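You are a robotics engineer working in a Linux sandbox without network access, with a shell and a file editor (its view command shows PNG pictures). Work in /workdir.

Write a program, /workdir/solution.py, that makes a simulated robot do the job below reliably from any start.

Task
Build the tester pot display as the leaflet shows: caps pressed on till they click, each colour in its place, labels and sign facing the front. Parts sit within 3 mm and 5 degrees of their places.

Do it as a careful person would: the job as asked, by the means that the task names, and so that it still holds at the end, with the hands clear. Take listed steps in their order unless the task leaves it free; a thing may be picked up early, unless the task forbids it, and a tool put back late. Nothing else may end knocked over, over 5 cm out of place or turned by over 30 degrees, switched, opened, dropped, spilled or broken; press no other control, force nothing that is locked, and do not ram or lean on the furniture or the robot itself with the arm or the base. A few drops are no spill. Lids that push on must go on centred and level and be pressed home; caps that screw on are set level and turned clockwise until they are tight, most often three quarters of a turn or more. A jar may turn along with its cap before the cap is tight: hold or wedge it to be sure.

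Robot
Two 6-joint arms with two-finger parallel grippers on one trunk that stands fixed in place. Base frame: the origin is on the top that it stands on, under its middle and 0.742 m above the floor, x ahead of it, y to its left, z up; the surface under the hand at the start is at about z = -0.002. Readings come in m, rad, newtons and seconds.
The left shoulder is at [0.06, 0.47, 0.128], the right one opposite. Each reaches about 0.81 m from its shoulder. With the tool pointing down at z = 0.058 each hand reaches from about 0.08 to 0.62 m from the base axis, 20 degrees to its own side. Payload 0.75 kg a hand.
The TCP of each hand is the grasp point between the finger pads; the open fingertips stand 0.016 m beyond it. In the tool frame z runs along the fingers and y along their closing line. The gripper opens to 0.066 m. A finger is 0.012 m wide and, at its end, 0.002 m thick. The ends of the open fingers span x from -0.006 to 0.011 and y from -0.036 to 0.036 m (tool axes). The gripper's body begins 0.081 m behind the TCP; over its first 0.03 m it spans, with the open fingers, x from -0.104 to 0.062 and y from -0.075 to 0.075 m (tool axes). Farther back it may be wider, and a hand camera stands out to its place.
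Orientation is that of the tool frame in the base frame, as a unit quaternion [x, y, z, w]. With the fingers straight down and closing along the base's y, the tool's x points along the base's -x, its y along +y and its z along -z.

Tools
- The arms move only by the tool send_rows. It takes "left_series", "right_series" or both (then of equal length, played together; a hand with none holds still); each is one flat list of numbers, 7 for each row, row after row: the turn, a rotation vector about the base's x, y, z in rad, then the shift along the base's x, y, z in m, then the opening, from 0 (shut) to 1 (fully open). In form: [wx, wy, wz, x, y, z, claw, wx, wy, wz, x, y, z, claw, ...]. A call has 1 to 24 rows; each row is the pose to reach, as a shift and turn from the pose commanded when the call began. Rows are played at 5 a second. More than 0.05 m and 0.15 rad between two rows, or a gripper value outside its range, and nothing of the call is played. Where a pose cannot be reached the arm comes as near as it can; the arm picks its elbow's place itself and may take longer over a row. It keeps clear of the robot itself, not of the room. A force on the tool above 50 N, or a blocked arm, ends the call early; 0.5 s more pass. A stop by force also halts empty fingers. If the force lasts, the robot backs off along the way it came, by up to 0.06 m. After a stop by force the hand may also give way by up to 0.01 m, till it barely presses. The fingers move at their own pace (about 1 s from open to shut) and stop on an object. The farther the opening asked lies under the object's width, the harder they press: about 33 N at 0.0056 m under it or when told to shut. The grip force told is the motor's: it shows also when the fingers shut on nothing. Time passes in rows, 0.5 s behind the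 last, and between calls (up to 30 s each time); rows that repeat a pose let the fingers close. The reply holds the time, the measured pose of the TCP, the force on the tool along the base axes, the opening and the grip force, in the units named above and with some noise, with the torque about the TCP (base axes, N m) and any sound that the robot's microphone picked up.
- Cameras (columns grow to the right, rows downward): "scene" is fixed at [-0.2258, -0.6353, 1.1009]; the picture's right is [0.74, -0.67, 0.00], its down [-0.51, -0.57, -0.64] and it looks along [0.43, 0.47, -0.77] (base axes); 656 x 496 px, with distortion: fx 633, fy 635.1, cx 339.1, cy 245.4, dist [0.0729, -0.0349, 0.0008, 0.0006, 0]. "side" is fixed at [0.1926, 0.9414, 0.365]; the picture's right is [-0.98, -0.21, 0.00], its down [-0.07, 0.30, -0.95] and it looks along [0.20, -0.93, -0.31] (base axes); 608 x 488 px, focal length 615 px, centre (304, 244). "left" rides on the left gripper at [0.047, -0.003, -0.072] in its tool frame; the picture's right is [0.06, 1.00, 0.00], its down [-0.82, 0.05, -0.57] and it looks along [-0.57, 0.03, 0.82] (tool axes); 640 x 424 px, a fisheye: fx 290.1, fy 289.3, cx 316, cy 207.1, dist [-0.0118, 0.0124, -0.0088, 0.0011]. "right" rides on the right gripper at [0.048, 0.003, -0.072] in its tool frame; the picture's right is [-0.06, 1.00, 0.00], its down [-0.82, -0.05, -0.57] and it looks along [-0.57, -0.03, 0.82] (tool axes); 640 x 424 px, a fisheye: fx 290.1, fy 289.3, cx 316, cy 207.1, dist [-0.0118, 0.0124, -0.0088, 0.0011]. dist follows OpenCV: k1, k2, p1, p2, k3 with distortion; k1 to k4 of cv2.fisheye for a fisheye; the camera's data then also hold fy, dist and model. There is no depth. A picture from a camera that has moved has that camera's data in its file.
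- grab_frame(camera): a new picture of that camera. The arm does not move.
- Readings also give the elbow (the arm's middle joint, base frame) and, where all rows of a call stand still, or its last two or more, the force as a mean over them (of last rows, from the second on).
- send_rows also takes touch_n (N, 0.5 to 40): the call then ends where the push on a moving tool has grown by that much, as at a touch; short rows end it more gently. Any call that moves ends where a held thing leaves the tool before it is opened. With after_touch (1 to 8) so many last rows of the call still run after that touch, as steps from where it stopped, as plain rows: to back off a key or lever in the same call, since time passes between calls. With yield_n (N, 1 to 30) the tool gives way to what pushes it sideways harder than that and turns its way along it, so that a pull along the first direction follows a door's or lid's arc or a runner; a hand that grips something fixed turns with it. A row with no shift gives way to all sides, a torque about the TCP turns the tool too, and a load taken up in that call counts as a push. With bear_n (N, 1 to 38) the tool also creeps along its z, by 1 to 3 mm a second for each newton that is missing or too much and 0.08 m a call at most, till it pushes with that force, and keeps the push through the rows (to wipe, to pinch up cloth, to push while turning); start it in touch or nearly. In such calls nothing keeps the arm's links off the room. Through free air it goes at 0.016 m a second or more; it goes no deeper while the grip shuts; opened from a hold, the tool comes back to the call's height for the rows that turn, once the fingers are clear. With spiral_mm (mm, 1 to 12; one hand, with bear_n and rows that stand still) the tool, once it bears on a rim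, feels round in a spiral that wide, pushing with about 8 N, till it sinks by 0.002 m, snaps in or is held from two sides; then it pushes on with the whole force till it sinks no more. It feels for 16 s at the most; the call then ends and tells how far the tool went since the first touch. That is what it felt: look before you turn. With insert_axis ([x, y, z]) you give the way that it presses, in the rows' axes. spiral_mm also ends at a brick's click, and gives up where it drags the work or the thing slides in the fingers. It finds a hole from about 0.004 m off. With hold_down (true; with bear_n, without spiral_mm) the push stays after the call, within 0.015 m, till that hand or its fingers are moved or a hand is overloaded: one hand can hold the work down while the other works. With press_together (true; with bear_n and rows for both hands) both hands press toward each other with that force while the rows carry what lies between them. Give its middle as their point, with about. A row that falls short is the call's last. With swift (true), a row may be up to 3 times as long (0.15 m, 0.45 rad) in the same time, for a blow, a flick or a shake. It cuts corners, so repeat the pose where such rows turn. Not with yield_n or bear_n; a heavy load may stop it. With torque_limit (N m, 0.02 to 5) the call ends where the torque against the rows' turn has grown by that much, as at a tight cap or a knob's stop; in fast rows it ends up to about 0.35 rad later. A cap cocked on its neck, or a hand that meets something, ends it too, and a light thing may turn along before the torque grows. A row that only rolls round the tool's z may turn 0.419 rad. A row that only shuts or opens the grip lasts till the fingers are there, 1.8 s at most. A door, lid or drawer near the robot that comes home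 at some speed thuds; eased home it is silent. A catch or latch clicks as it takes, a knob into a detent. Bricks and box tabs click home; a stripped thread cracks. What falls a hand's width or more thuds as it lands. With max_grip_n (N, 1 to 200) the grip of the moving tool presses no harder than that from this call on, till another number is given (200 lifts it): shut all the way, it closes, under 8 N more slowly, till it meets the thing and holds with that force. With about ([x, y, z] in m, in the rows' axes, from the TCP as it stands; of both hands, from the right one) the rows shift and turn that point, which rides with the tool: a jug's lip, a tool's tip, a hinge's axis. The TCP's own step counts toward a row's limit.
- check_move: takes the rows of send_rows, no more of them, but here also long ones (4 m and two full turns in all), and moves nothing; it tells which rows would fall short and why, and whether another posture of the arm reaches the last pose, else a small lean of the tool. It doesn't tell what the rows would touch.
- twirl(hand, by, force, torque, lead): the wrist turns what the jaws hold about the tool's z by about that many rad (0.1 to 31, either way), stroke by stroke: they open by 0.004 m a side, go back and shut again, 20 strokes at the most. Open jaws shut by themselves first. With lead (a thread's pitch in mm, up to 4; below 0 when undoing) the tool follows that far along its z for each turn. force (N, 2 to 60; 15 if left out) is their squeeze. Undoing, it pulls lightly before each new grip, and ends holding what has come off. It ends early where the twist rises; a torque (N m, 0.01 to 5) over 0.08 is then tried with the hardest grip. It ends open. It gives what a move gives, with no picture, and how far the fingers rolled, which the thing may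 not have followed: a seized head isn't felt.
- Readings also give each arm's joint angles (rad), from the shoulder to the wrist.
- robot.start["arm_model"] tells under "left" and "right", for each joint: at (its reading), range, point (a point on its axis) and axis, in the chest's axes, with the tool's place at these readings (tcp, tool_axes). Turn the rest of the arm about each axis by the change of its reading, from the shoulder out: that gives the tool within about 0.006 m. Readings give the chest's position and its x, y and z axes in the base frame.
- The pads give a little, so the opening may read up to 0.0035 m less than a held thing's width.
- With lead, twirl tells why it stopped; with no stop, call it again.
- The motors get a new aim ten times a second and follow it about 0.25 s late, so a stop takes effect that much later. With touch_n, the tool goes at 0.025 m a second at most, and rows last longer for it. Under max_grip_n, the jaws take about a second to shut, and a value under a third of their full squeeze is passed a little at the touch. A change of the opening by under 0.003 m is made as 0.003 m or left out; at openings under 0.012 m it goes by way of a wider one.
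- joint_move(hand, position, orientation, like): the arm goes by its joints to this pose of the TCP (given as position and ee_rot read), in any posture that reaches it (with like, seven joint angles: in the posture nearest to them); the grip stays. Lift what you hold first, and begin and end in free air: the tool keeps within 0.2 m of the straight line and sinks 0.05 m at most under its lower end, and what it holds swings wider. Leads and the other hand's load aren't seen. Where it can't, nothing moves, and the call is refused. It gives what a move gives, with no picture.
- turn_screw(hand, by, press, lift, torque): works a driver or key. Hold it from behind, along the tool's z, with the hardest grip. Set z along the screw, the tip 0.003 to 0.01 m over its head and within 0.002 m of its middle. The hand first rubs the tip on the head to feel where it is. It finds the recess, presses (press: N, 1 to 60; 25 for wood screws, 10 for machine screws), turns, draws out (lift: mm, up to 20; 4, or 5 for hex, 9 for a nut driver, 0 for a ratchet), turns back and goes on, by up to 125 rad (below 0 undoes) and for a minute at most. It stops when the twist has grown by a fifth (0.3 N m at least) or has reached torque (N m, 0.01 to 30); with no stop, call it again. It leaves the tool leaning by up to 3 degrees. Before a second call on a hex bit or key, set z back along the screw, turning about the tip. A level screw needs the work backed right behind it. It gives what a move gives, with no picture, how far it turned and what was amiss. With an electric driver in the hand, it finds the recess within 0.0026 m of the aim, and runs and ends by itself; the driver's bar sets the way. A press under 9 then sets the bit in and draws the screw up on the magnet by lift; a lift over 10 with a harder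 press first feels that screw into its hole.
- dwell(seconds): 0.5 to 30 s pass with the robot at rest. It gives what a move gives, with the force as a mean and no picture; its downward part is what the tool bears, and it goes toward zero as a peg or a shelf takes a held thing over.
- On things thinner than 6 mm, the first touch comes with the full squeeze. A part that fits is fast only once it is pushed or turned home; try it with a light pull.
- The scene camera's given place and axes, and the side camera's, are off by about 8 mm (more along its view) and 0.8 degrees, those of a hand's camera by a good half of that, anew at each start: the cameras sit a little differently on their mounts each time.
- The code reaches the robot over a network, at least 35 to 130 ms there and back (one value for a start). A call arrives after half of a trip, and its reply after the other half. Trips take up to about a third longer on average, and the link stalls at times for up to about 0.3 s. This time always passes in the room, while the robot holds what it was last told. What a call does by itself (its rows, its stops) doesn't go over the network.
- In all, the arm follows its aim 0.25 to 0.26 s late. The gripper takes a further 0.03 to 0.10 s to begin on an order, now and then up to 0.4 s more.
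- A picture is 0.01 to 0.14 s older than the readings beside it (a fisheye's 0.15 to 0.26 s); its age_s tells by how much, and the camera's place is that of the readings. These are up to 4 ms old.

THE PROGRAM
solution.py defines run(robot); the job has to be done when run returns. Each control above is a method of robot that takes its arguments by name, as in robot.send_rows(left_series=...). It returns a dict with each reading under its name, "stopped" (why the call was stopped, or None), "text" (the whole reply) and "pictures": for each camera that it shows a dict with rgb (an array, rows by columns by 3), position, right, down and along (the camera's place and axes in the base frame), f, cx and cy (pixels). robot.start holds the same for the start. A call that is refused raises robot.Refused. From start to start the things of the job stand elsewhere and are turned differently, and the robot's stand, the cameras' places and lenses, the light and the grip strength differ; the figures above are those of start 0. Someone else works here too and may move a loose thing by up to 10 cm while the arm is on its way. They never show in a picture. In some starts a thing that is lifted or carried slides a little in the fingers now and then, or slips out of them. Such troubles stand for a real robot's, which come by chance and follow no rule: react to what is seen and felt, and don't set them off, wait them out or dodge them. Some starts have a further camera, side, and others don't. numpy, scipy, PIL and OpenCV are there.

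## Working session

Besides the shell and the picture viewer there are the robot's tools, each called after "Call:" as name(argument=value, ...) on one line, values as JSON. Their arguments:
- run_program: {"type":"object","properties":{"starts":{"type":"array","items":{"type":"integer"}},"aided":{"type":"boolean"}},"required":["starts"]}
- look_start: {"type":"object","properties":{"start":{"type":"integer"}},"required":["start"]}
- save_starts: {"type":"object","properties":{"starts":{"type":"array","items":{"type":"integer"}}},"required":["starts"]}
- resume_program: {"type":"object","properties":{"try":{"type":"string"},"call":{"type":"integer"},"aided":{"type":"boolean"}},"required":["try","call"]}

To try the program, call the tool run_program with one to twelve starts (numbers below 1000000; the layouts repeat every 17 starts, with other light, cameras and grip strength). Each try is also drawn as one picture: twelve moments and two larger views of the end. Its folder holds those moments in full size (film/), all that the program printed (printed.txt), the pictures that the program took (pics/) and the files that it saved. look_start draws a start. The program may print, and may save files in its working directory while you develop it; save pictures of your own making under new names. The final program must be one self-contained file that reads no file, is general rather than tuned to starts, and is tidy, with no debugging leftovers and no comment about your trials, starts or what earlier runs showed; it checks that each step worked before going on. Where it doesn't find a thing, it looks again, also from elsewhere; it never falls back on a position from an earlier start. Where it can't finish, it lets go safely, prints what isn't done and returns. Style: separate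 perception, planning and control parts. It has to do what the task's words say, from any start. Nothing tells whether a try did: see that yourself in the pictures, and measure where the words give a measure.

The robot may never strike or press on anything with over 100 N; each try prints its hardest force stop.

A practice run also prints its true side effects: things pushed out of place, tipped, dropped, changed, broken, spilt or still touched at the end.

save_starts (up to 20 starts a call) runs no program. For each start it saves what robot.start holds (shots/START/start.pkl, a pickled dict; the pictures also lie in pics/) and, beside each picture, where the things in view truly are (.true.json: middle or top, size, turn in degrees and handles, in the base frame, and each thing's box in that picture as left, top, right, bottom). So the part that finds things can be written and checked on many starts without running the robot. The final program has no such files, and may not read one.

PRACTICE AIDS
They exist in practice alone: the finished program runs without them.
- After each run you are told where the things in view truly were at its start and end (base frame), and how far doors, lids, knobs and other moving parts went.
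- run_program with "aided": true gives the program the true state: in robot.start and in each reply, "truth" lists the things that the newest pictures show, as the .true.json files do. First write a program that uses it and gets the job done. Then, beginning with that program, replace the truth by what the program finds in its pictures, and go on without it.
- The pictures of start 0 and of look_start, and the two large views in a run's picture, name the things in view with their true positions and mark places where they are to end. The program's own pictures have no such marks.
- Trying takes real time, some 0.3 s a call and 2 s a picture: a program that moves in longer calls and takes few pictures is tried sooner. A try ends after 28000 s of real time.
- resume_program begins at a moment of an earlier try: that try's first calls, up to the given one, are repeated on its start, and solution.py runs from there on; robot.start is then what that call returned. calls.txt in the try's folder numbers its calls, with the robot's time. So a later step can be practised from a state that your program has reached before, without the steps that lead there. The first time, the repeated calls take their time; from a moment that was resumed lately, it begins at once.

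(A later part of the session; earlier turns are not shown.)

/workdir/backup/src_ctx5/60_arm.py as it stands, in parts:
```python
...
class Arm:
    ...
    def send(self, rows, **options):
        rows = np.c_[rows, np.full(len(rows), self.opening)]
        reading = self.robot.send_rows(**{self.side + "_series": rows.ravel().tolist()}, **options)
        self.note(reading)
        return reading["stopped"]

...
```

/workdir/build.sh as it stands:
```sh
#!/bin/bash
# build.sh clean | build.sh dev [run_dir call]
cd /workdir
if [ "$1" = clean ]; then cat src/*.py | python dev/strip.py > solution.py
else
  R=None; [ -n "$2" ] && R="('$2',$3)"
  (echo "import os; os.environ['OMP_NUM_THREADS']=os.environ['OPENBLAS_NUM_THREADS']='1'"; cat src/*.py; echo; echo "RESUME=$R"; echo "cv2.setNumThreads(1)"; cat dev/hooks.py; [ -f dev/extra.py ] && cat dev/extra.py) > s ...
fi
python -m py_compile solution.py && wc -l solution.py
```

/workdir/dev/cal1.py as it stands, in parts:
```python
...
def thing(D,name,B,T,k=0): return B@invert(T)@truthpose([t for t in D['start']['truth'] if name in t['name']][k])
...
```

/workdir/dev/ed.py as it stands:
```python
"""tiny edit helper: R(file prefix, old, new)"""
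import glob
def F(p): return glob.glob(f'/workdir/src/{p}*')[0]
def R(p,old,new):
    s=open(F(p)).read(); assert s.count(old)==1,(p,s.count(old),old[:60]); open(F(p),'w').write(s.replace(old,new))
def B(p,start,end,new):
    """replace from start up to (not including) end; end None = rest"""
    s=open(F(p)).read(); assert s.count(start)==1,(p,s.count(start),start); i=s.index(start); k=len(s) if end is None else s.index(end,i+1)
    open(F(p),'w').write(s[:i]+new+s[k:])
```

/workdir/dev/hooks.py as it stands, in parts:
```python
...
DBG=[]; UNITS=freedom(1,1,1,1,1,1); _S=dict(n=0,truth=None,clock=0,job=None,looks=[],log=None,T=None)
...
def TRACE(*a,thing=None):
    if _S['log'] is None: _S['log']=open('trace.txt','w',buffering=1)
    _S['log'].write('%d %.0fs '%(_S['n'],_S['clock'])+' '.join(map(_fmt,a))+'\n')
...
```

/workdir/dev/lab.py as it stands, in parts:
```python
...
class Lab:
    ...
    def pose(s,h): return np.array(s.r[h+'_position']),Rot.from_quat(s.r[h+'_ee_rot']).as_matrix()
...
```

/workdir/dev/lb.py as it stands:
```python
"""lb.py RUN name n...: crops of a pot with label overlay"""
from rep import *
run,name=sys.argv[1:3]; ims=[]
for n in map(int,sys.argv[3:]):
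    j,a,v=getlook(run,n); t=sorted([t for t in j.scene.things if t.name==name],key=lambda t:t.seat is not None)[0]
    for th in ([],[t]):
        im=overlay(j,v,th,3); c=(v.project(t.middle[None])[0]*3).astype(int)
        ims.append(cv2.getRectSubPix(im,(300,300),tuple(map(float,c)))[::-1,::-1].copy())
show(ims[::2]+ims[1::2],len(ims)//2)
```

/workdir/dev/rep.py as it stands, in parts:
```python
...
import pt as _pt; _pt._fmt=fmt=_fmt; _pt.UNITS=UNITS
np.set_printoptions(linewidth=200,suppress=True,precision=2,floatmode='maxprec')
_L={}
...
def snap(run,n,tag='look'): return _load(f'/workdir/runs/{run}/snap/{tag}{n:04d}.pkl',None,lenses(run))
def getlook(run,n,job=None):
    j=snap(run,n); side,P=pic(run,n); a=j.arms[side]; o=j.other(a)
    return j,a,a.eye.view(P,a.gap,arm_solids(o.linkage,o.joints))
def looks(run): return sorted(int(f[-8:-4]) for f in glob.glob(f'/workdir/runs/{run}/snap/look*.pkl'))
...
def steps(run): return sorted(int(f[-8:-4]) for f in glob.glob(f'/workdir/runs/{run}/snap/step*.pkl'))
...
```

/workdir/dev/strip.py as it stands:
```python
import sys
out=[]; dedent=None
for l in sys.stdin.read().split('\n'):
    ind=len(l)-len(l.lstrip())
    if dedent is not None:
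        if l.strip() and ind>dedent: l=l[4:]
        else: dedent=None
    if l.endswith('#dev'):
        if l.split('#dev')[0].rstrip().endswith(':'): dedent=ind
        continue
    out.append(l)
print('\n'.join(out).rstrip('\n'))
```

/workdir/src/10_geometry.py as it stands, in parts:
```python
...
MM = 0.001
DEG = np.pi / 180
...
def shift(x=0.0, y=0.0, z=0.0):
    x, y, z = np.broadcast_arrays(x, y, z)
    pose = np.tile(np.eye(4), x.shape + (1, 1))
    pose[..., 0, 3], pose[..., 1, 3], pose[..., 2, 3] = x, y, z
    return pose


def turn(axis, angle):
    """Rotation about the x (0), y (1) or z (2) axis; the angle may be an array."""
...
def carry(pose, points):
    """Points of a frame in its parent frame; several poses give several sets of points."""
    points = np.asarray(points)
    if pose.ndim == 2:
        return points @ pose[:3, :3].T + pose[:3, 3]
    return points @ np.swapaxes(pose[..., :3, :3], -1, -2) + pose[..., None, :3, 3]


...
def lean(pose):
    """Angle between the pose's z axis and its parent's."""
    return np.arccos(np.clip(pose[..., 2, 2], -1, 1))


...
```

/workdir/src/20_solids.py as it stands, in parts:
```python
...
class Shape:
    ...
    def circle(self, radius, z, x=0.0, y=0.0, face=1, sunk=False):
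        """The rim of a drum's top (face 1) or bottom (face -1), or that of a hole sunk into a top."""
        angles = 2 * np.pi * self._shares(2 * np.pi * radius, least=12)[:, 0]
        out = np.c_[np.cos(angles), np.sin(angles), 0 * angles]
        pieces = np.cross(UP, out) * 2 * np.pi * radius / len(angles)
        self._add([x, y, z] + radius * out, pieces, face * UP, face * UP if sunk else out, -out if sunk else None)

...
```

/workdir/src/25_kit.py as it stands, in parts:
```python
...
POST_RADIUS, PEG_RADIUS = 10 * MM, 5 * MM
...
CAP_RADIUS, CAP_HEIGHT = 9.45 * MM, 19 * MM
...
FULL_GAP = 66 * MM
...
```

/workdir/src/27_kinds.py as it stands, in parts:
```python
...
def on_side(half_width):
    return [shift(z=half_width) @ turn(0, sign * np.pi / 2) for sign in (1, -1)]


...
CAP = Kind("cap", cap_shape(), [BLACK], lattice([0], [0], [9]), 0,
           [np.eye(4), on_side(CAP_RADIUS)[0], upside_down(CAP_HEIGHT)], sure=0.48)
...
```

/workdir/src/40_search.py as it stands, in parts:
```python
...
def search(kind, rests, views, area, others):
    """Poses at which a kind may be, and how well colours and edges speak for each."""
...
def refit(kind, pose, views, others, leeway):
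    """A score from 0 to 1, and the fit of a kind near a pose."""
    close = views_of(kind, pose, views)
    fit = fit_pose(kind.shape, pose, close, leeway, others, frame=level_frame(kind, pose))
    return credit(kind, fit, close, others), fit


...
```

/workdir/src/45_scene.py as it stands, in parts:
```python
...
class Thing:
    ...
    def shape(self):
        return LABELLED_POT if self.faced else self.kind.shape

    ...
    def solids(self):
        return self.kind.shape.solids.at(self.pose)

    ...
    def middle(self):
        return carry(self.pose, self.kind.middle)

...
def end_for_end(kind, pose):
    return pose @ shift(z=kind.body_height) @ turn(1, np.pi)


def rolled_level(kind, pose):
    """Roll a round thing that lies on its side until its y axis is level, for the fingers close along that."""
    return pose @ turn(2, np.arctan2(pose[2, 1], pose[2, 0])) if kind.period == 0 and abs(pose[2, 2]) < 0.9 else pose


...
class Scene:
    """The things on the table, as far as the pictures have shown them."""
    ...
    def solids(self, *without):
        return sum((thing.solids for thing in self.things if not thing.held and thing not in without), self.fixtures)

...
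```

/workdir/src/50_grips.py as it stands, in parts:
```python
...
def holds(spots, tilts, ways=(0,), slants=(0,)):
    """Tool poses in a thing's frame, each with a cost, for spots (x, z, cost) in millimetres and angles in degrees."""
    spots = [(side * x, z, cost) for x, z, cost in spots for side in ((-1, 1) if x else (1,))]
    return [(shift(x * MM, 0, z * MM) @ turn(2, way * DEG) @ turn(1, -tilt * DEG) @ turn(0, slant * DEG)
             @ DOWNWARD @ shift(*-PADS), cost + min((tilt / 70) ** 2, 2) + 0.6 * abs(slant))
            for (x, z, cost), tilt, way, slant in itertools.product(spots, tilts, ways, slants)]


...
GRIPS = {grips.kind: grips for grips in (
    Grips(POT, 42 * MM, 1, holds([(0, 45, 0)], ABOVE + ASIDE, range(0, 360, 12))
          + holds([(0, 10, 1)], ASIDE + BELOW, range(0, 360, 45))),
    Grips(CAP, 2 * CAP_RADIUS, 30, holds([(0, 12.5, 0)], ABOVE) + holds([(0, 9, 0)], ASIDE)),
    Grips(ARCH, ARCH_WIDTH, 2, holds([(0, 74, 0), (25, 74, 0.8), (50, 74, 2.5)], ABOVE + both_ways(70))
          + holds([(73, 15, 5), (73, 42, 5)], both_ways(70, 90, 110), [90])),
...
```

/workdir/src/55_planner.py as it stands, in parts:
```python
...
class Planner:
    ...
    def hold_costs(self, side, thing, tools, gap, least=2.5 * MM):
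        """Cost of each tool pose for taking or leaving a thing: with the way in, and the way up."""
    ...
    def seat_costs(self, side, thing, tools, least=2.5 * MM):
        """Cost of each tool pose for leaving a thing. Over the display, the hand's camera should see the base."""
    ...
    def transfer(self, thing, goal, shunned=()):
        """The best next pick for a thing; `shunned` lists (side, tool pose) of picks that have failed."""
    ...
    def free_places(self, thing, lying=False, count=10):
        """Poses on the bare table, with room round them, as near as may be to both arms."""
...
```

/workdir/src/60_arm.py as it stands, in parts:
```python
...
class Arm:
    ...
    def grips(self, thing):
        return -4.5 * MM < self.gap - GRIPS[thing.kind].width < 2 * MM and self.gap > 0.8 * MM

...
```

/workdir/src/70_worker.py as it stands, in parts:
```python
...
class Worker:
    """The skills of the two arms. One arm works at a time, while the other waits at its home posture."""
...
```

```bash
cd /workdir && grep -l "held thing left" runs/03*/trace.txt | while read f; do echo "== $f"; grep -v "    >" $f | grep -B4 -A6 "SETBACK.*held thing left" | cut -c1-150; done | head -80
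```

```text
== runs/032_start0/trace.txt
389 530s STEP long shelf right 0.9   tilt 20
394 540s   track long shelf score 0.61 (0.92 0.71 0.29) moved [-0.4 -0.3 -0.0 -0.2 -0.2 -0.0]
398 544s   track long shelf score 0.50 (0.87 0.68 0.20) moved [0.3 0.0 -0.2 -0.2 -0.1 -0.0]
400 546s   gap 53.1 hold off [0.6 -0.0 0.5 -0.4 -0.0 -0.5]
403 552s SETBACK the right arm was stopped: stopped in row 9 (right hand): the held thing left the tool; the commanded pose is now the measured one
406 554s snapshot cpu 35
418 570s   traces long shelf 0.69 [322.5 -126.1 -1.6] 0 0.63 [322.4 -126.1 8.6] 180 0.52 [303.5 -122.6 8.2] 180
430 586s   traces long shelf 0.70 [322.3 -126.0 -1.8] 0 0.65 [322.5 -126.1 8.3] 180 0.51 [343.7 -129.9 8.3] 180
430 586s STEP long shelf right 0.9   tilt 20
435 596s   track long shelf score 0.57 (0.92 0.70 0.26) moved [0.2 -0.5 0.0 0.1 0.2 -0.0]
439 600s   track long shelf score 0.48 (0.88 0.67 0.19) moved [-0.2 0.1 -0.1 0.1 0.0 -0.0]
== runs/032_start8/trace.txt
235 380s STEP yellow left 0.1   tilt 10
239 386s   track yellow score 0.81 (0.90 0.74 0.54) moved [0.2 0.8 -0.3 0.3 -0.0 0.0]
243 390s   track yellow score 0.80 (0.87 0.73 0.52) moved [-0.1 0.2 0.2 -0.0 -0.2 -0.0]
245 393s   gap 40.4 hold off [-0.2 -0.7 0.1 0.3 0.0 0.1]
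248 398s SETBACK the left arm was stopped: stopped in row 8 (left hand): the held thing left the tool; the commanded pose is now the measured one
251 401s snapshot cpu 30
264 422s   traces yellow 0.82 [113.3 178.8 -0.9] 0 0.78 [113.3 178.8 -0.9] 0 0.25 [143.7 164.8 44.7] 94
276 440s   traces yellow 0.81 [113.6 178.9 -0.8] 0 0.78 [113.6 178.9 -0.8] 0 0.17 [133.3 216.5 45.5] 92
294 469s STEP yellow left 0.1   tilt 10
300 481s   track yellow score 0.80 (0.91 0.71 0.67) moved [-0.0 -0.0 0.0 -0.1 0.1 0.0]
304 485s   track yellow score 0.77 (0.85 0.69 0.58) moved [-0.2 0.1 0.1 -0.2 -0.1 -0.0]
--
893 1250s SETBACK the base is not where it was
896 1253s snapshot cpu 46
908 1272s   base 0.3570425345617687 [-0.1 0.5 -0.1 0.1 0.0 0.2]
908 1272s snapshot cpu 47
911 1281s SETBACK the right arm was stopped: stopped in row 10 (right hand): the held thing left the tool; the commanded pose is now the measured one
914 1284s snapshot cpu 47
927 1304s   traces short shelf 0.65 [418.9 -319.3 9.6] 180 0.54 [437.9 -323.7 9.4] 180 0.47 [418.9 -319.3 -0.4] 0
940 1327s   traces short shelf 0.69 [419.0 -319.1 9.4] 180 0.56 [439.9 -324.1 9.3] 180 0.52 [456.6 -328.0 9.2] 180
940 1327s SETBACK no way was found to take the short shelf to its place
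942 1330s snapshot cpu 49
942 1330s SETBACK no way was found to take the short shelf to its place
== runs/033_start9/trace.txt
304 502s STEP yellow left 0.0   tilt 0
308 508s   track yellow score 0.76 (0.89 0.66 0.68) moved [-0.2 0.3 0.0 0.0 0.1 -0.0]
312 512s   track yellow score 0.71 (0.81 0.63 0.59) moved [0.0 -0.3 0.2 -0.1 -0.1 -0.0]
314 514s   gap 40.0 hold off [0.2 -0.0 1.1 0.0 0.3 -0.1]
315 517s SETBACK the left arm was stopped: stopped in row 6 (left hand): the held thing left the tool; the commanded pose is now the measured one
318 520s snapshot cpu 58
331 541s   traces yellow 0.78 [244.1 183.0 -4.6] 0 0.78 [244.1 182.9 -4.6] 0 0.68 [244.1 182.8 48.6] 180
343 558s   traces yellow 0.79 [244.2 182.9 -4.8] 0 0.79 [244.2 182.9 -4.8] 0 0.79 [244.2 182.9 -4.8] 0
343 558s   ends yellow 18.9 0.0
351 569s   ends yellow 17.0 0.0
351 569s STEP yellow left 0.0   tilt 0
--
690 975s STEP blue left 0.1   tilt 10
695 985s   track blue score 0.73 (0.85 0.63 0.57) moved [1.0 -0.5 -0.0 -0.1 -0.2 -0.0]
699 989s   track blue score 0.75 (0.87 0.64 0.69) moved [0.2 0.1 -0.1 -0.0 -0.1 -0.0]
702 992s   gap 40.0 hold off [1.0 -0.0 1.8 -0.0 0.0 0.0]
703 995s SETBACK the left arm was stopped: stopped in row 6 (left hand): the held thing left the tool; the commanded pose is now the measured one
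706 998s snapshot cpu 71
720 1019s   traces blue 0.77 [470.3 85.7 -4.5] 1 0.77 [470.3 85.8 -4.5] 1 0.67 [470.2 85.4 49.2] 179
734 1044s   traces blue 0.68 [470.2 85.1 -4.8] 0 0.68 [470.3 85.1 -4.8] 0 0.68 [470.3 85.1 -4.8] 0
734 1044s   ends blue 9.1 0.0
742 1055s   ends blue 9.3 0.0
742 1055s STEP blue left 0.1   tilt 10
== runs/035_start8/trace.txt
801 1138s STEP short shelf right 3.6 stage  tilt 0
805 1146s   track short shelf score 0.76 (0.95 0.70 0.44) moved [0.2 -0.1 -0.0 0.1 0.2 -0.0]
809 1150s   track short shelf score 0.65 (0.91 0.68 0.35) moved [0.2 0.1 -0.0 0.0 0.0 -0.0]
811 1153s   gap 53.4 hold off [-0.5 0.4 0.2 -0.1 0.1 0.1]
815 1163s SETBACK the right arm was stopped: stopped in row 1 (right hand): the held thing left the tool; the commanded pose is now the measured one
818 1166s snapshot cpu 60
831 1188s   traces short shelf 0.70 [140.3 -93.0 -0.1] 0 0.70 [140.3 -93.0 -0.1] 0 0.70 [140.2 -93.0 10.0] 180
846 1219s   traces short shelf 0.70 [140.1 -93.0 -0.2] 0 0.70 [140.1 -93.0 -0.2] 0 0.70 [140.1 -93.0 -0.2] 0
846 1219s STEP short shelf left 0.9   tilt 10
850 1227s   track short shelf score 0.68 (0.94 0.63 0.41) moved [-0.3 -0.3 0.2 -0.1 -0.2 -0.0]
854 1232s   track short shelf score 0.63 (0.88 0.63 0.37) moved [-0.0 -0.1 0.0 -0.1 -0.1 -0.0]
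== runs/036_start20/trace.txt
899 1193s STEP pink left 1.1   tilt 42
905 1205s   track pink score 0.72 (0.82 0.63 0.71) moved [0.8 -0.4 -0.2 -0.3 -0.3 -0.0]
909 1209s   track pink score 0.76 (0.84 0.69 0.72) moved [-0.0 0.4 -0.4 0.2 0.1 -0.0]
912 1212s   gap 40.4 hold off [0.2 0.1 1.1 0.0 -0.1 -0.1]
913 1214s SETBACK the left arm was stopped: stopped in row 6 (left hand): the held thing left the tool; the commanded pose is now the measured one
916 1217s snapshot cpu 63
928 1236s   traces pink 0.72 [418.5 236.2 -9.1] 0 0.72 [418.4 236.2 -9.1] 0 0.72 [418.5 236.2 -9.1] 0
```

```bash
cd /workdir && cat src/20_solids.py | sed -n '95,178p'; cd dev; python lb.py 036_start22 cap 556 560 589 593 618 622
```

```text
    def __init__(self, tone=0, spacing=3 * MM, grazing=0.15):
        self.tone, self.spacing, self.grazing = tone, spacing, grazing
        self.solids = Solids()
        self.edges = np.zeros((0, 5, 3))
        self.flanks = np.zeros((0, 6))

    def _shares(self, length, least=2):
        count = max(least, int(round(length / self.spacing)))
        return (np.arange(count)[:, None] + 0.5) / count

    def _add(self, points, pieces, first, second, darker=None):
        darker = self.tone * (np.asarray(first) + second) if darker is None else darker
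        self.edges = np.r_[self.edges, np.stack(np.broadcast_arrays(points, pieces, first, second, darker), 1)]

    def line(self, start, end, first, second, darker=None):
        start, way = np.array(start, float), np.subtract(end, start)
        shares = self._shares(np.linalg.norm(way))
        self._add(start + shares * way, way / len(shares), np.array(first, float), np.array(second, float), darker)

    def circle(self, radius, z, x=0.0, y=0.0, face=1, sunk=False):
        """The rim of a drum's top (face 1) or bottom (face -1), or that of a hole sunk into a top."""
        angles = 2 * np.pi * self._shares(2 * np.pi * radius, least=12)[:, 0]
        out = np.c_[np.cos(angles), np.sin(angles), 0 * angles]
        pieces = np.cross(UP, out) * 2 * np.pi * radius / len(angles)
        self._add([x, y, z] + radius * out, pieces, face * UP, face * UP if sunk else out, -out if sunk else None)

    def flank(self, radius, bottom, top, x=0.0, y=0.0, top_radius=None):
        """A round side, whose outline depends on where it is seen from."""
        growth = 0 if top_radius is None else top_radius - radius
        shares = self._shares(top - bottom)
        rows = np.broadcast_arrays(x, y, bottom + shares * (top - bottom), radius + shares * growth,
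                                   growth / (top - bottom), (top - bottom) / len(shares))
        self.flanks = np.r_[self.flanks, np.hstack(rows)]

    def add_drum(self, radius, bottom, top, x=0.0, y=0.0, rims=(-1, 1)):
        self.solids += drum(radius, bottom, top, x, y)
        self.flank(radius, bottom, top, x, y)
        for face in rims:
            self.circle(radius, top if face > 0 else bottom, x, y, face)

    def add_box(self, length, width, bottom, top, foot=True):
        self.solids += box([-length / 2, -width / 2, bottom], [length / 2, width / 2, top])
        middle, half = np.array([0, 0, bottom + top]) / 2, np.diag([length, width, top - bottom]) / 2
        for axis, a, b in itertools.product(range(3), (-1, 1), (-1, 1)):
            first, second = a * half[axis - 1], b * half[axis - 2]
            centre = middle + first + second
            if foot or centre[2] >= middle[2]:
                self.line(centre - half[axis], centre + half[axis], unit(first), unit(second))

    def add_shape(self, other, pose):
        """Take in another shape, which stands upright at a pose in this one's frame."""
        edges = other.edges @ pose[:3, :3].T
        edges[:, 0] += pose[:3, 3]
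        self.edges = np.r_[self.edges, edges]
        self.flanks = np.r_[self.flanks, np.c_[carry(pose, other.flanks[:, :3]), other.flanks[:, 3:]]]
        self.solids += other.solids.at(pose)

    def skin(self, spacing):
        """Points on the edges and the round sides, about one in each cube of that size."""
        ring = np.array([[1, 0, 0], [0, 1, 0], [-1, 0, 0], [0, -1, 0]])
        points = np.r_[self.edges[:, 0], (self.flanks[:, None, :3] + self.flanks[:, None, 3:4] * ring).reshape(-1, 3)]
        return points[np.unique(np.floor(points / spacing + 0.01), axis=0, return_index=True)[1]]

    def outline(self, eye):
        """Places, directions and darker sides of the edges that face an eye in the thing's frame."""
        points, pieces, first, second, darker = np.moveaxis(self.edges, 1, 0)
        sight = unit(eye - points)
        facing = np.sort([(first * sight).sum(1), (second * sight).sum(1)], 0)
        crease = (facing[0] > 0) & ((first * second).sum(1) < 0.99)
        keep = (facing[1] > 0.08) & ~(crease & (facing[0] < self.grazing))
        parts = [(points[keep], pieces[keep], (darker * ~crease[:, None])[keep])]
        centres, (radii, slopes, lengths) = self.flanks[:, :3], self.flanks[:, 3:].T
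        offset = eye - centres
        cosine = (radii + slopes * offset[:, 2]) / (np.hypot(offset[:, 0], offset[:, 1]) + 1e-9)
        keep = np.abs(cosine) < 0.97
        for sign in (-1, 1):
            angles = np.arctan2(offset[:, 1], offset[:, 0]) + sign * np.arccos(np.clip(cosine, -1, 1))
            out = np.c_[np.cos(angles), np.sin(angles), 0 * angles]
            parts.append(((centres + radii[:, None] * out)[keep],
                          ((UP + slopes[:, None] * out) * lengths[:, None])[keep], self.tone * out[keep]))
        points, pieces, darker = (np.vstack(column) for column in zip(*parts))
        keep = ~self.solids.grown(-0.6 * MM).hide(eye, points)
        return points[keep], pieces[keep], darker[keep]
```

View /workdir/view/a.png

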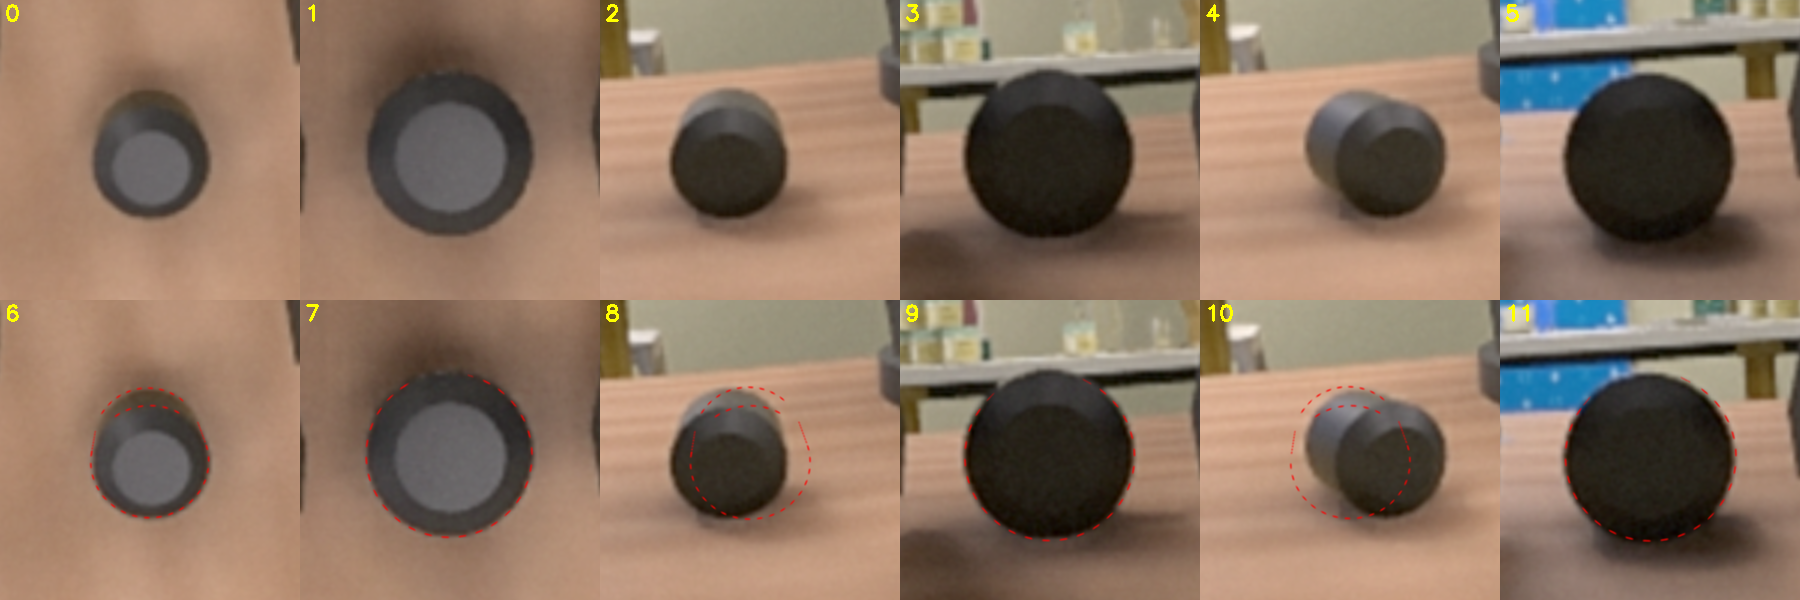

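```bash
cd /workdir && cp -r src backup/src_ctx9 && cd dev && cat > /tmp/e.py <<'EOF'
from ed import *
R('25','''    shape.circle(6 * MM, CAP_HEIGHT)
''','''    shape.circle(6 * MM, CAP_HEIGHT)
    shape.circle(PEG_RADIUS, 0, face=-1, sunk=True)
''')
R('27','''def upside_down(height):''','''def rolling(radius):
    return shift(z=radius) @ turn(1, np.pi / 2)


def upside_down(height):''')
R('27','on_side(21 * MM)[0]','rolling(21 * MM)')
R('27','on_side(POST_RADIUS)[0]','rolling(POST_RADIUS)')
R('27','on_side(CAP_RADIUS)[0]','rolling(CAP_RADIUS)')
EOF
cp /tmp/e.py e_.py; python e_.py; cat > t14.py <<'EOF'
from rep import *
run='036_start22'
for ns in((532,536,540),(544,548,552)):
    L=[n for n in looks(run) if ns[0]-3<=n<=ns[-1]]; V=[getlook(run,n)[2] for n in L]; j=snap(run,552); t=[t for t in j.scene.things if t.name=='cap' and t.seat is None]; t=min(t,key=lambda t:np.linalg.norm(t.middle[:2]-[.502,-.396]))
    print(L,t.middle, j.scene.table)
    for p in(t.pose,end_for_end(CAP,t.pose)):
        for lw in(Scene.LYING,Scene.SETTLED):
            s,f=refit(CAP,p,V,j.scene.solids(t),lw); print('%.2f'%s,fmt(DBG[-1]),lean(f.pose)/DEG,(carry(f.pose,CAP.skin)[:,2].min()-j.scene.table)/MM)
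j,a,v=getlook(run,552); t=min([t for t in j.scene.things if t.name=='cap' and t.seat is None],key=lambda t:np.linalg.norm(t.middle[:2]-[.502,-.396])); P=j.planner
step=[s for s in j.steps if s not in j.placed][0]; goal=j.scene.base.pose@step.seat
t.pose=end_for_end(CAP,t.pose)
for i in range(3):
    p=P.transfer(t,goal); print(p.side,p.cost,(np.pi-lean(p.hold))/DEG,p.stage)
    if p.stage is None: break
    t.pose=rolled_level(CAP,p.stage)
EOF
python t14.py
```

```text
[532, 536, 540] [ 0.5 -0.4 -0. ] -0.009775979726227962Traceback (most recent call last):
  File "/workdir/dev/t14.py", line 8, in <module>
    s,f=refit(CAP,p,V,j.scene.solids(t),lw); print('%.2f'%s,fmt(DBG[-1]),lean(f.pose)/DEG,(carry(f.pose,CAP.skin)[:,2].min()-j.scene.table)/MM)
                                                                ~~~^^^^
IndexError: list index out of range
```

```bash
cd /workdir/dev && sed -i 's/^np.set_printoptions(linewidth=200/DBG=credit.__globals__["DBG"]\n&/' rep.py && python t14.py
```

```text
[532, 536, 540] [ 0.5 -0.4 -0. ] -0.009775979726227962
0.63 (0.81 0.50 0.66) 0.27865267702571844 -0.027005026916476077
0.63 (0.81 0.50 0.66) 0.2684101765673675 -0.023768378169171725
0.53 (0.70 0.45 0.45) 179.74817631282545 0.018348222207814277
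0.50 (0.61 0.41 0.65) 179.76653282634854 1.620790061424817
[544, 548, 552] [ 0.5 -0.4 -0. ] -0.009775979726227962
0.65 (0.77 0.55 0.79) 0.22839120351935918 -0.4598028703825651
0.65 (0.77 0.55 0.79) 0.11153887030163812 -0.3006007990720653
0.58 (0.69 0.49 0.75) 179.73837565617714 -0.5660066964054012
0.46 (0.51 0.42 0.80) 179.8414056051163 0.7803448165680047
right 13.922277305605746 125.00000000000001 [[-0.   -0.21 -0.98  0.08]
 [ 0.   -0.98  0.21 -0.1 ]
 [-1.    0.    0.   -0.  ]
 [ 0.    0.    0.    1.  ]]
right 13.335959061775567 89.99999999999999 [[-0.    0.59 -0.81  0.16]
 [-0.   -0.81 -0.59  0.  ]
 [-1.    0.    0.   -0.  ]
 [ 0.    0.    0.    1.  ]]
right 6.708882272132154 89.99999999999999 [[ 0.    0.41  0.91  0.08]
 [-0.    0.91 -0.41 -0.1 ]
 [-1.    0.    0.   -0.  ]
 [ 0.    0.    0.    1.  ]]
```

```bash
cd /workdir/dev && cat > t14.py <<'EOF'
from rep import *
run='036_start22'
j,a,v=getlook(run,552); t=min([t for t in j.scene.things if t.name=='cap' and t.seat is None],key=lambda t:np.linalg.norm(t.middle[:2]-[.502,-.396])); P=j.planner; g=GRIPS[CAP]
step=[s for s in j.steps if s not in j.placed][0]; goal=j.scene.base.pose@step.seat
tl=np.array([np.arctan2(h[0,2],-h[2,2])/DEG for h in g.holds[:,0]]); print('tilt',tl.round())
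for side in('left','right'):
    print(side,'end  ',fmt(P.seat_costs(side,t,goal@g.holds).min(1)))
    pl=P.free_places(t,True,4); print(np.unique(pl[:,:2,3],axis=0).ravel())
    for gap in g.narrow_gap,g.open_gap:
      for dz in 0,2*MM: print(side,gap,dz,fmt(P.hold_costs(side,t,shift(z=dz)@pl[:,None,None]@g.holds,gap).min((0,2))))
t.pose=end_for_end(CAP,t.pose)
for i in range(5):
    p=P.transfer(t,goal); print(p.side,p.cost,(np.pi-lean(p.hold))/DEG,None if p.stage is None else p.stage[:3,2:].T.ravel())
    if p.stage is None: break
    t.pose=rolled_level(CAP,p.stage)
EOF
python t14.py
```

```text
tilt [ -55.  -42.  -30.  -20.  -10.    0.   10.   20.   30.   42.   55. -110.  -90.  -70.   70.   90.  110. -125.  145.]
left end   [1.6 1.4 1.3 1.2 1.6 inf 4.8 1.3 1.5 1.6 1.8 inf inf inf inf inf inf inf inf]
[ 0.08 -0.1   0.12 -0.04  0.12  0.04  0.16  0.  ]
left 0.028900000000000002 0 [1.3 2.1 inf inf inf inf inf inf inf inf 1.6 1.0 0.7 1.0 1.0 0.7 1.0 1.3 2.0]
left 0.028900000000000002 0.002 [0.9 1.7 2.8 inf inf inf inf inf inf inf 1.2 0.6 0.3 0.6 0.6 0.3 0.6 0.9 1.6]
left 0.0369 0 [1.3 2.1 inf inf inf inf inf inf inf inf 1.6 1.0 0.7 1.0 1.0 0.7 1.0 1.3 2.3]
left 0.0369 0.002 [0.9 1.7 2.8 inf inf inf inf inf inf inf 1.2 0.6 0.3 0.6 0.6 0.3 0.6 0.9 2.1]
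right end   [1.6 1.4 1.3 1.2 inf inf inf 1.3 1.4 1.6 1.8 inf inf inf inf inf inf inf inf]
[ 0.08 -0.1   0.12 -0.04  0.12  0.04  0.16  0.  ]
right 0.028900000000000002 0 [1.3 1.6 inf inf inf inf inf inf inf inf 1.2 1.0 0.7 1.0 1.0 0.7 1.0 1.2 1.8]
right 0.028900000000000002 0.002 [0.9 1.2 2.2 inf inf inf inf inf inf inf 0.8 0.6 0.3 0.6 0.6 0.3 0.6 0.8 1.4]
right 0.0369 0 [1.3 1.6 inf inf inf inf inf inf inf inf 1.2 1.0 0.7 1.0 1.0 0.7 1.0 1.2 1.8]
right 0.0369 0.002 [0.9 1.2 2.2 inf inf inf inf inf inf inf 0.8 0.6 0.3 0.6 0.6 0.3 0.6 0.8 1.4]
right 13.922277305605746 125.00000000000001 [-0.98  0.21  0.    0.08 -0.1  -0.  ]
right 13.335959061775567 89.99999999999999 [-0.81 -0.59  0.    0.16  0.   -0.  ]
right 6.708882272132154 89.99999999999999 [ 0.91 -0.41  0.    0.08 -0.1  -0.  ]
right 2.947335248911604 41.99999999999998 None
```

```bash
cd /workdir/dev && cat > e_.py <<'EOF'
from ed import *
R('55','''        grips, places = GRIPS[thing.kind], self.free_places(thing, lying, 4 if lying else 10)
''','''        grips, places = GRIPS[thing.kind], self.free_places(thing, lying, 30 if lying else 10)
        options = grips.holds[:, ::len(grips.symmetries) // 2 if lying else 1]
''')
R('55','''            leaving = self.hold_costs(side, thing, places[:, None, None] @ grips.holds[rows], grips.narrow_gap)''','''            leaving = self.hold_costs(side, thing, places[:, None, None] @ options[rows], grips.narrow_gap)''')
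R('55','''            taking = self.hold_costs(side, thing, places[:, None, None] @ grips.holds[rows], grips.open_gap)''','''            taking = self.hold_costs(side, thing, places[:, None, None] @ options[rows], grips.open_gap)''')
EOF
python e_.py; time python t14.py | tail -3; sed -n 1,200p fake.py | grep -n "drop" ; cat ft.sh
```

```text
right 0.0369 0.002 [0.9 1.2 2.2 inf inf inf inf inf inf inf 0.8 0.6 0.3 0.6 0.6 0.3 0.6 0.8 1.4]
right 7.716265834117128 145.0 [ 0.91 -0.41  0.    0.16 -0.22 -0.  ]
right 2.854952364143091 41.99999999999998 None
1:"""Offline stand-in: python fake.py LAYOUT [skip=N] [stop=N] [drop:name:rest] [move:name] [base:N] [slide:name] [spin:name]"""
88:            if k:=r.trouble('drop',t.name):
#!/bin/bash
# ft.sh "args1" "args2" ... : run fake.py, two at a time
i=0; for a in "$@"; do i=$((i+1)); echo "$a tag=$i"; done | xargs -P2 -I{} bash -c 'o=$(python /workdir/dev/fake.py {} 2>&1 | grep -v "^cpu" | uniq -w 10 | tail -${N:-8} | cut -c1-200); echo "== {}"; echo "$o"'
real	0m5.932s
user	0m8.006s
sys	0m0.678s
```

```bash
cd /workdir && cat > dev/extra.py <<'EOF'
# practice only: let go of some parts in mid-carry, to try the recovery
import re as _re
_m=_re.search(r'start(\d+)',_os.getcwd()); _rng=np.random.default_rng(int(_m.group(1)) if _m else 0)
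_DROPS={*_rng.choice([0,1,2,3,9,10,11,15,16],2,replace=False),_rng.choice([4,5]),_rng.choice([7,8]),_rng.choice([12,13]),_rng.choice([6,14]),17,18}
_insert=Worker.insert
def _ins(self,arm,step):
    i=self.steps.index(step) if step in self.steps else None
    if i in _DROPS:
        _DROPS.discard(i); send=arm.robot.send_rows
        def once(**a):
            del arm.robot.send_rows
            (k,v),=a.items(); rows=np.reshape(v,(-1,7)); n=_rng.integers(3,max(4,len(rows)-2)); rows=rows[:n+2].copy(); rows[n:,6]=min(1,(arm.gap+.02)/FULL_GAP); rows[-1,:6]=rows[-2,:6]
            r=dict(send(**{k:rows.ravel().tolist()})); r['stopped']='TEST DROP %s row %d of %d'%(step.name,n,len(v)//7); TRACE('  dropped at',np.array(r[arm.side+'_position'])/MM); return r
        arm.robot.send_rows=once
    return _insert(self,arm,step)
Worker.insert=_ins
EOF
cp dev/extra.py dev/extra_drop.py; mv dev/extra.py /tmp/extra.py; ./build.sh dev; N=6 dev/ft.sh "5 skip=7 stop=9 drop:cap:1" "5 skip=4 stop=6 drop:short_post:1" "3 skip=0 stop=1 drop:red:1" "3 skip=0 stop=1 drop:red:2"; sed -n 80,100p dev/fake.py
```

```text
2816 solution.py
== 5 skip=7 stop=9 drop:cap:1 tag=1
   !! ['drop', 'cap', '1']
Setback: the right arm was stopped: the held thing left the tool.
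The display is built.
t 176 calls 149 seated 9/19 labels [0.0 0.0 0.0 0.0] held []
== 5 skip=4 stop=6 drop:short_post:1 tag=2
   !! ['drop', 'short post', '1']
Setback: the right arm was stopped: the held thing left the tool.
The display is built.
t 160 calls 128 seated 6/19 labels [0.0 0.0 0.0 0.0] held []
== 3 skip=0 stop=1 drop:red:1 tag=3
   !! ['drop', 'red', '1']
Setback: the left arm was stopped: the held thing left the tool.
   released red at [120.3 180.0  -9.9] lean 0
The display is built.
t 166 calls 136 seated 1/19 labels [0.1] held []
== 3 skip=0 stop=1 drop:red:2 tag=4
   !! ['drop', 'red', '2']
Setback: the left arm was stopped: the held thing left the tool.
   released red at [119.8 179.8 -10.4] lean 0
The display is built.
t 228 calls 170 seated 1/19 labels [-0.2] held []
                if np.linalg.norm(w.middle-T[:3,3])<.09 and r.trouble('move',w.name): w.pose=r.free(w,w.pose@turn(2,rng.normal(0,.4)),w.middle[:2],.1)
        if t and np.linalg.norm(T[:3,3]-a['at'])>.1:
            if r.trouble('slide',t.name): a['rel']=shift(.002,0,.003)@turn(1,.1)@a['rel']
            if r.trouble('spin',t.name): a['rel']=a['rel']@turn(2,.15)
            if r.trouble('base',t.name):
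                base.pose=r.free(base,base.pose@turn(2,rng.normal(0,.15)),base.middle[:2],.08)
                for w in W:
                    if w.seat is not None: w.pose=base.pose@w.seat
            if k:=r.trouble('drop',t.name):
                t.pose=r.free(t,shift(z=TAB)@turn(2,rng.uniform(0,7))@t.kind.rests[int(k[2])],T[:2,3],.06); t.held=False; a['held']=None; a['gap']=0.; return 'the held thing left the tool'
    def grip(r,h,g):
        a=r.A[h]; T=a['L'].tool(a['q']); t=a['held']
        if t and g>a['gap']+.002:
            a['held']=None; a['gap']=g
            if all(b['held'] is not t for b in r.A.values()):
                t.held=False; st=min((x for x in STEPS if x.kind is t.kind),key=lambda x:np.linalg.norm((base.pose@x.seat-t.pose)[:3,3])); e=invert(base.pose@st.seat)@t.pose
                if np.linalg.norm(e[:3,3])<.004: t.seat=st.seat@turn(2,heading(e) if t.kind.period==0 else np.round(heading(e)/np.pi)*np.pi); t.pose=base.pose@t.seat
                else:
                    print('   released',t.name,'at',t.pose[:3,3]*1e3,'lean %.0f'%(lean(t.pose)/DEG))
                    if t.upright: t.pose=shift(*t.pose[:2,3],TAB)@turn(2,heading(t.pose))
        elif not t:
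```

```bash
cd /workdir && cp dev/extra_drop.py dev/extra.py && ./build.sh dev
```

```text
2832 solution.py
```

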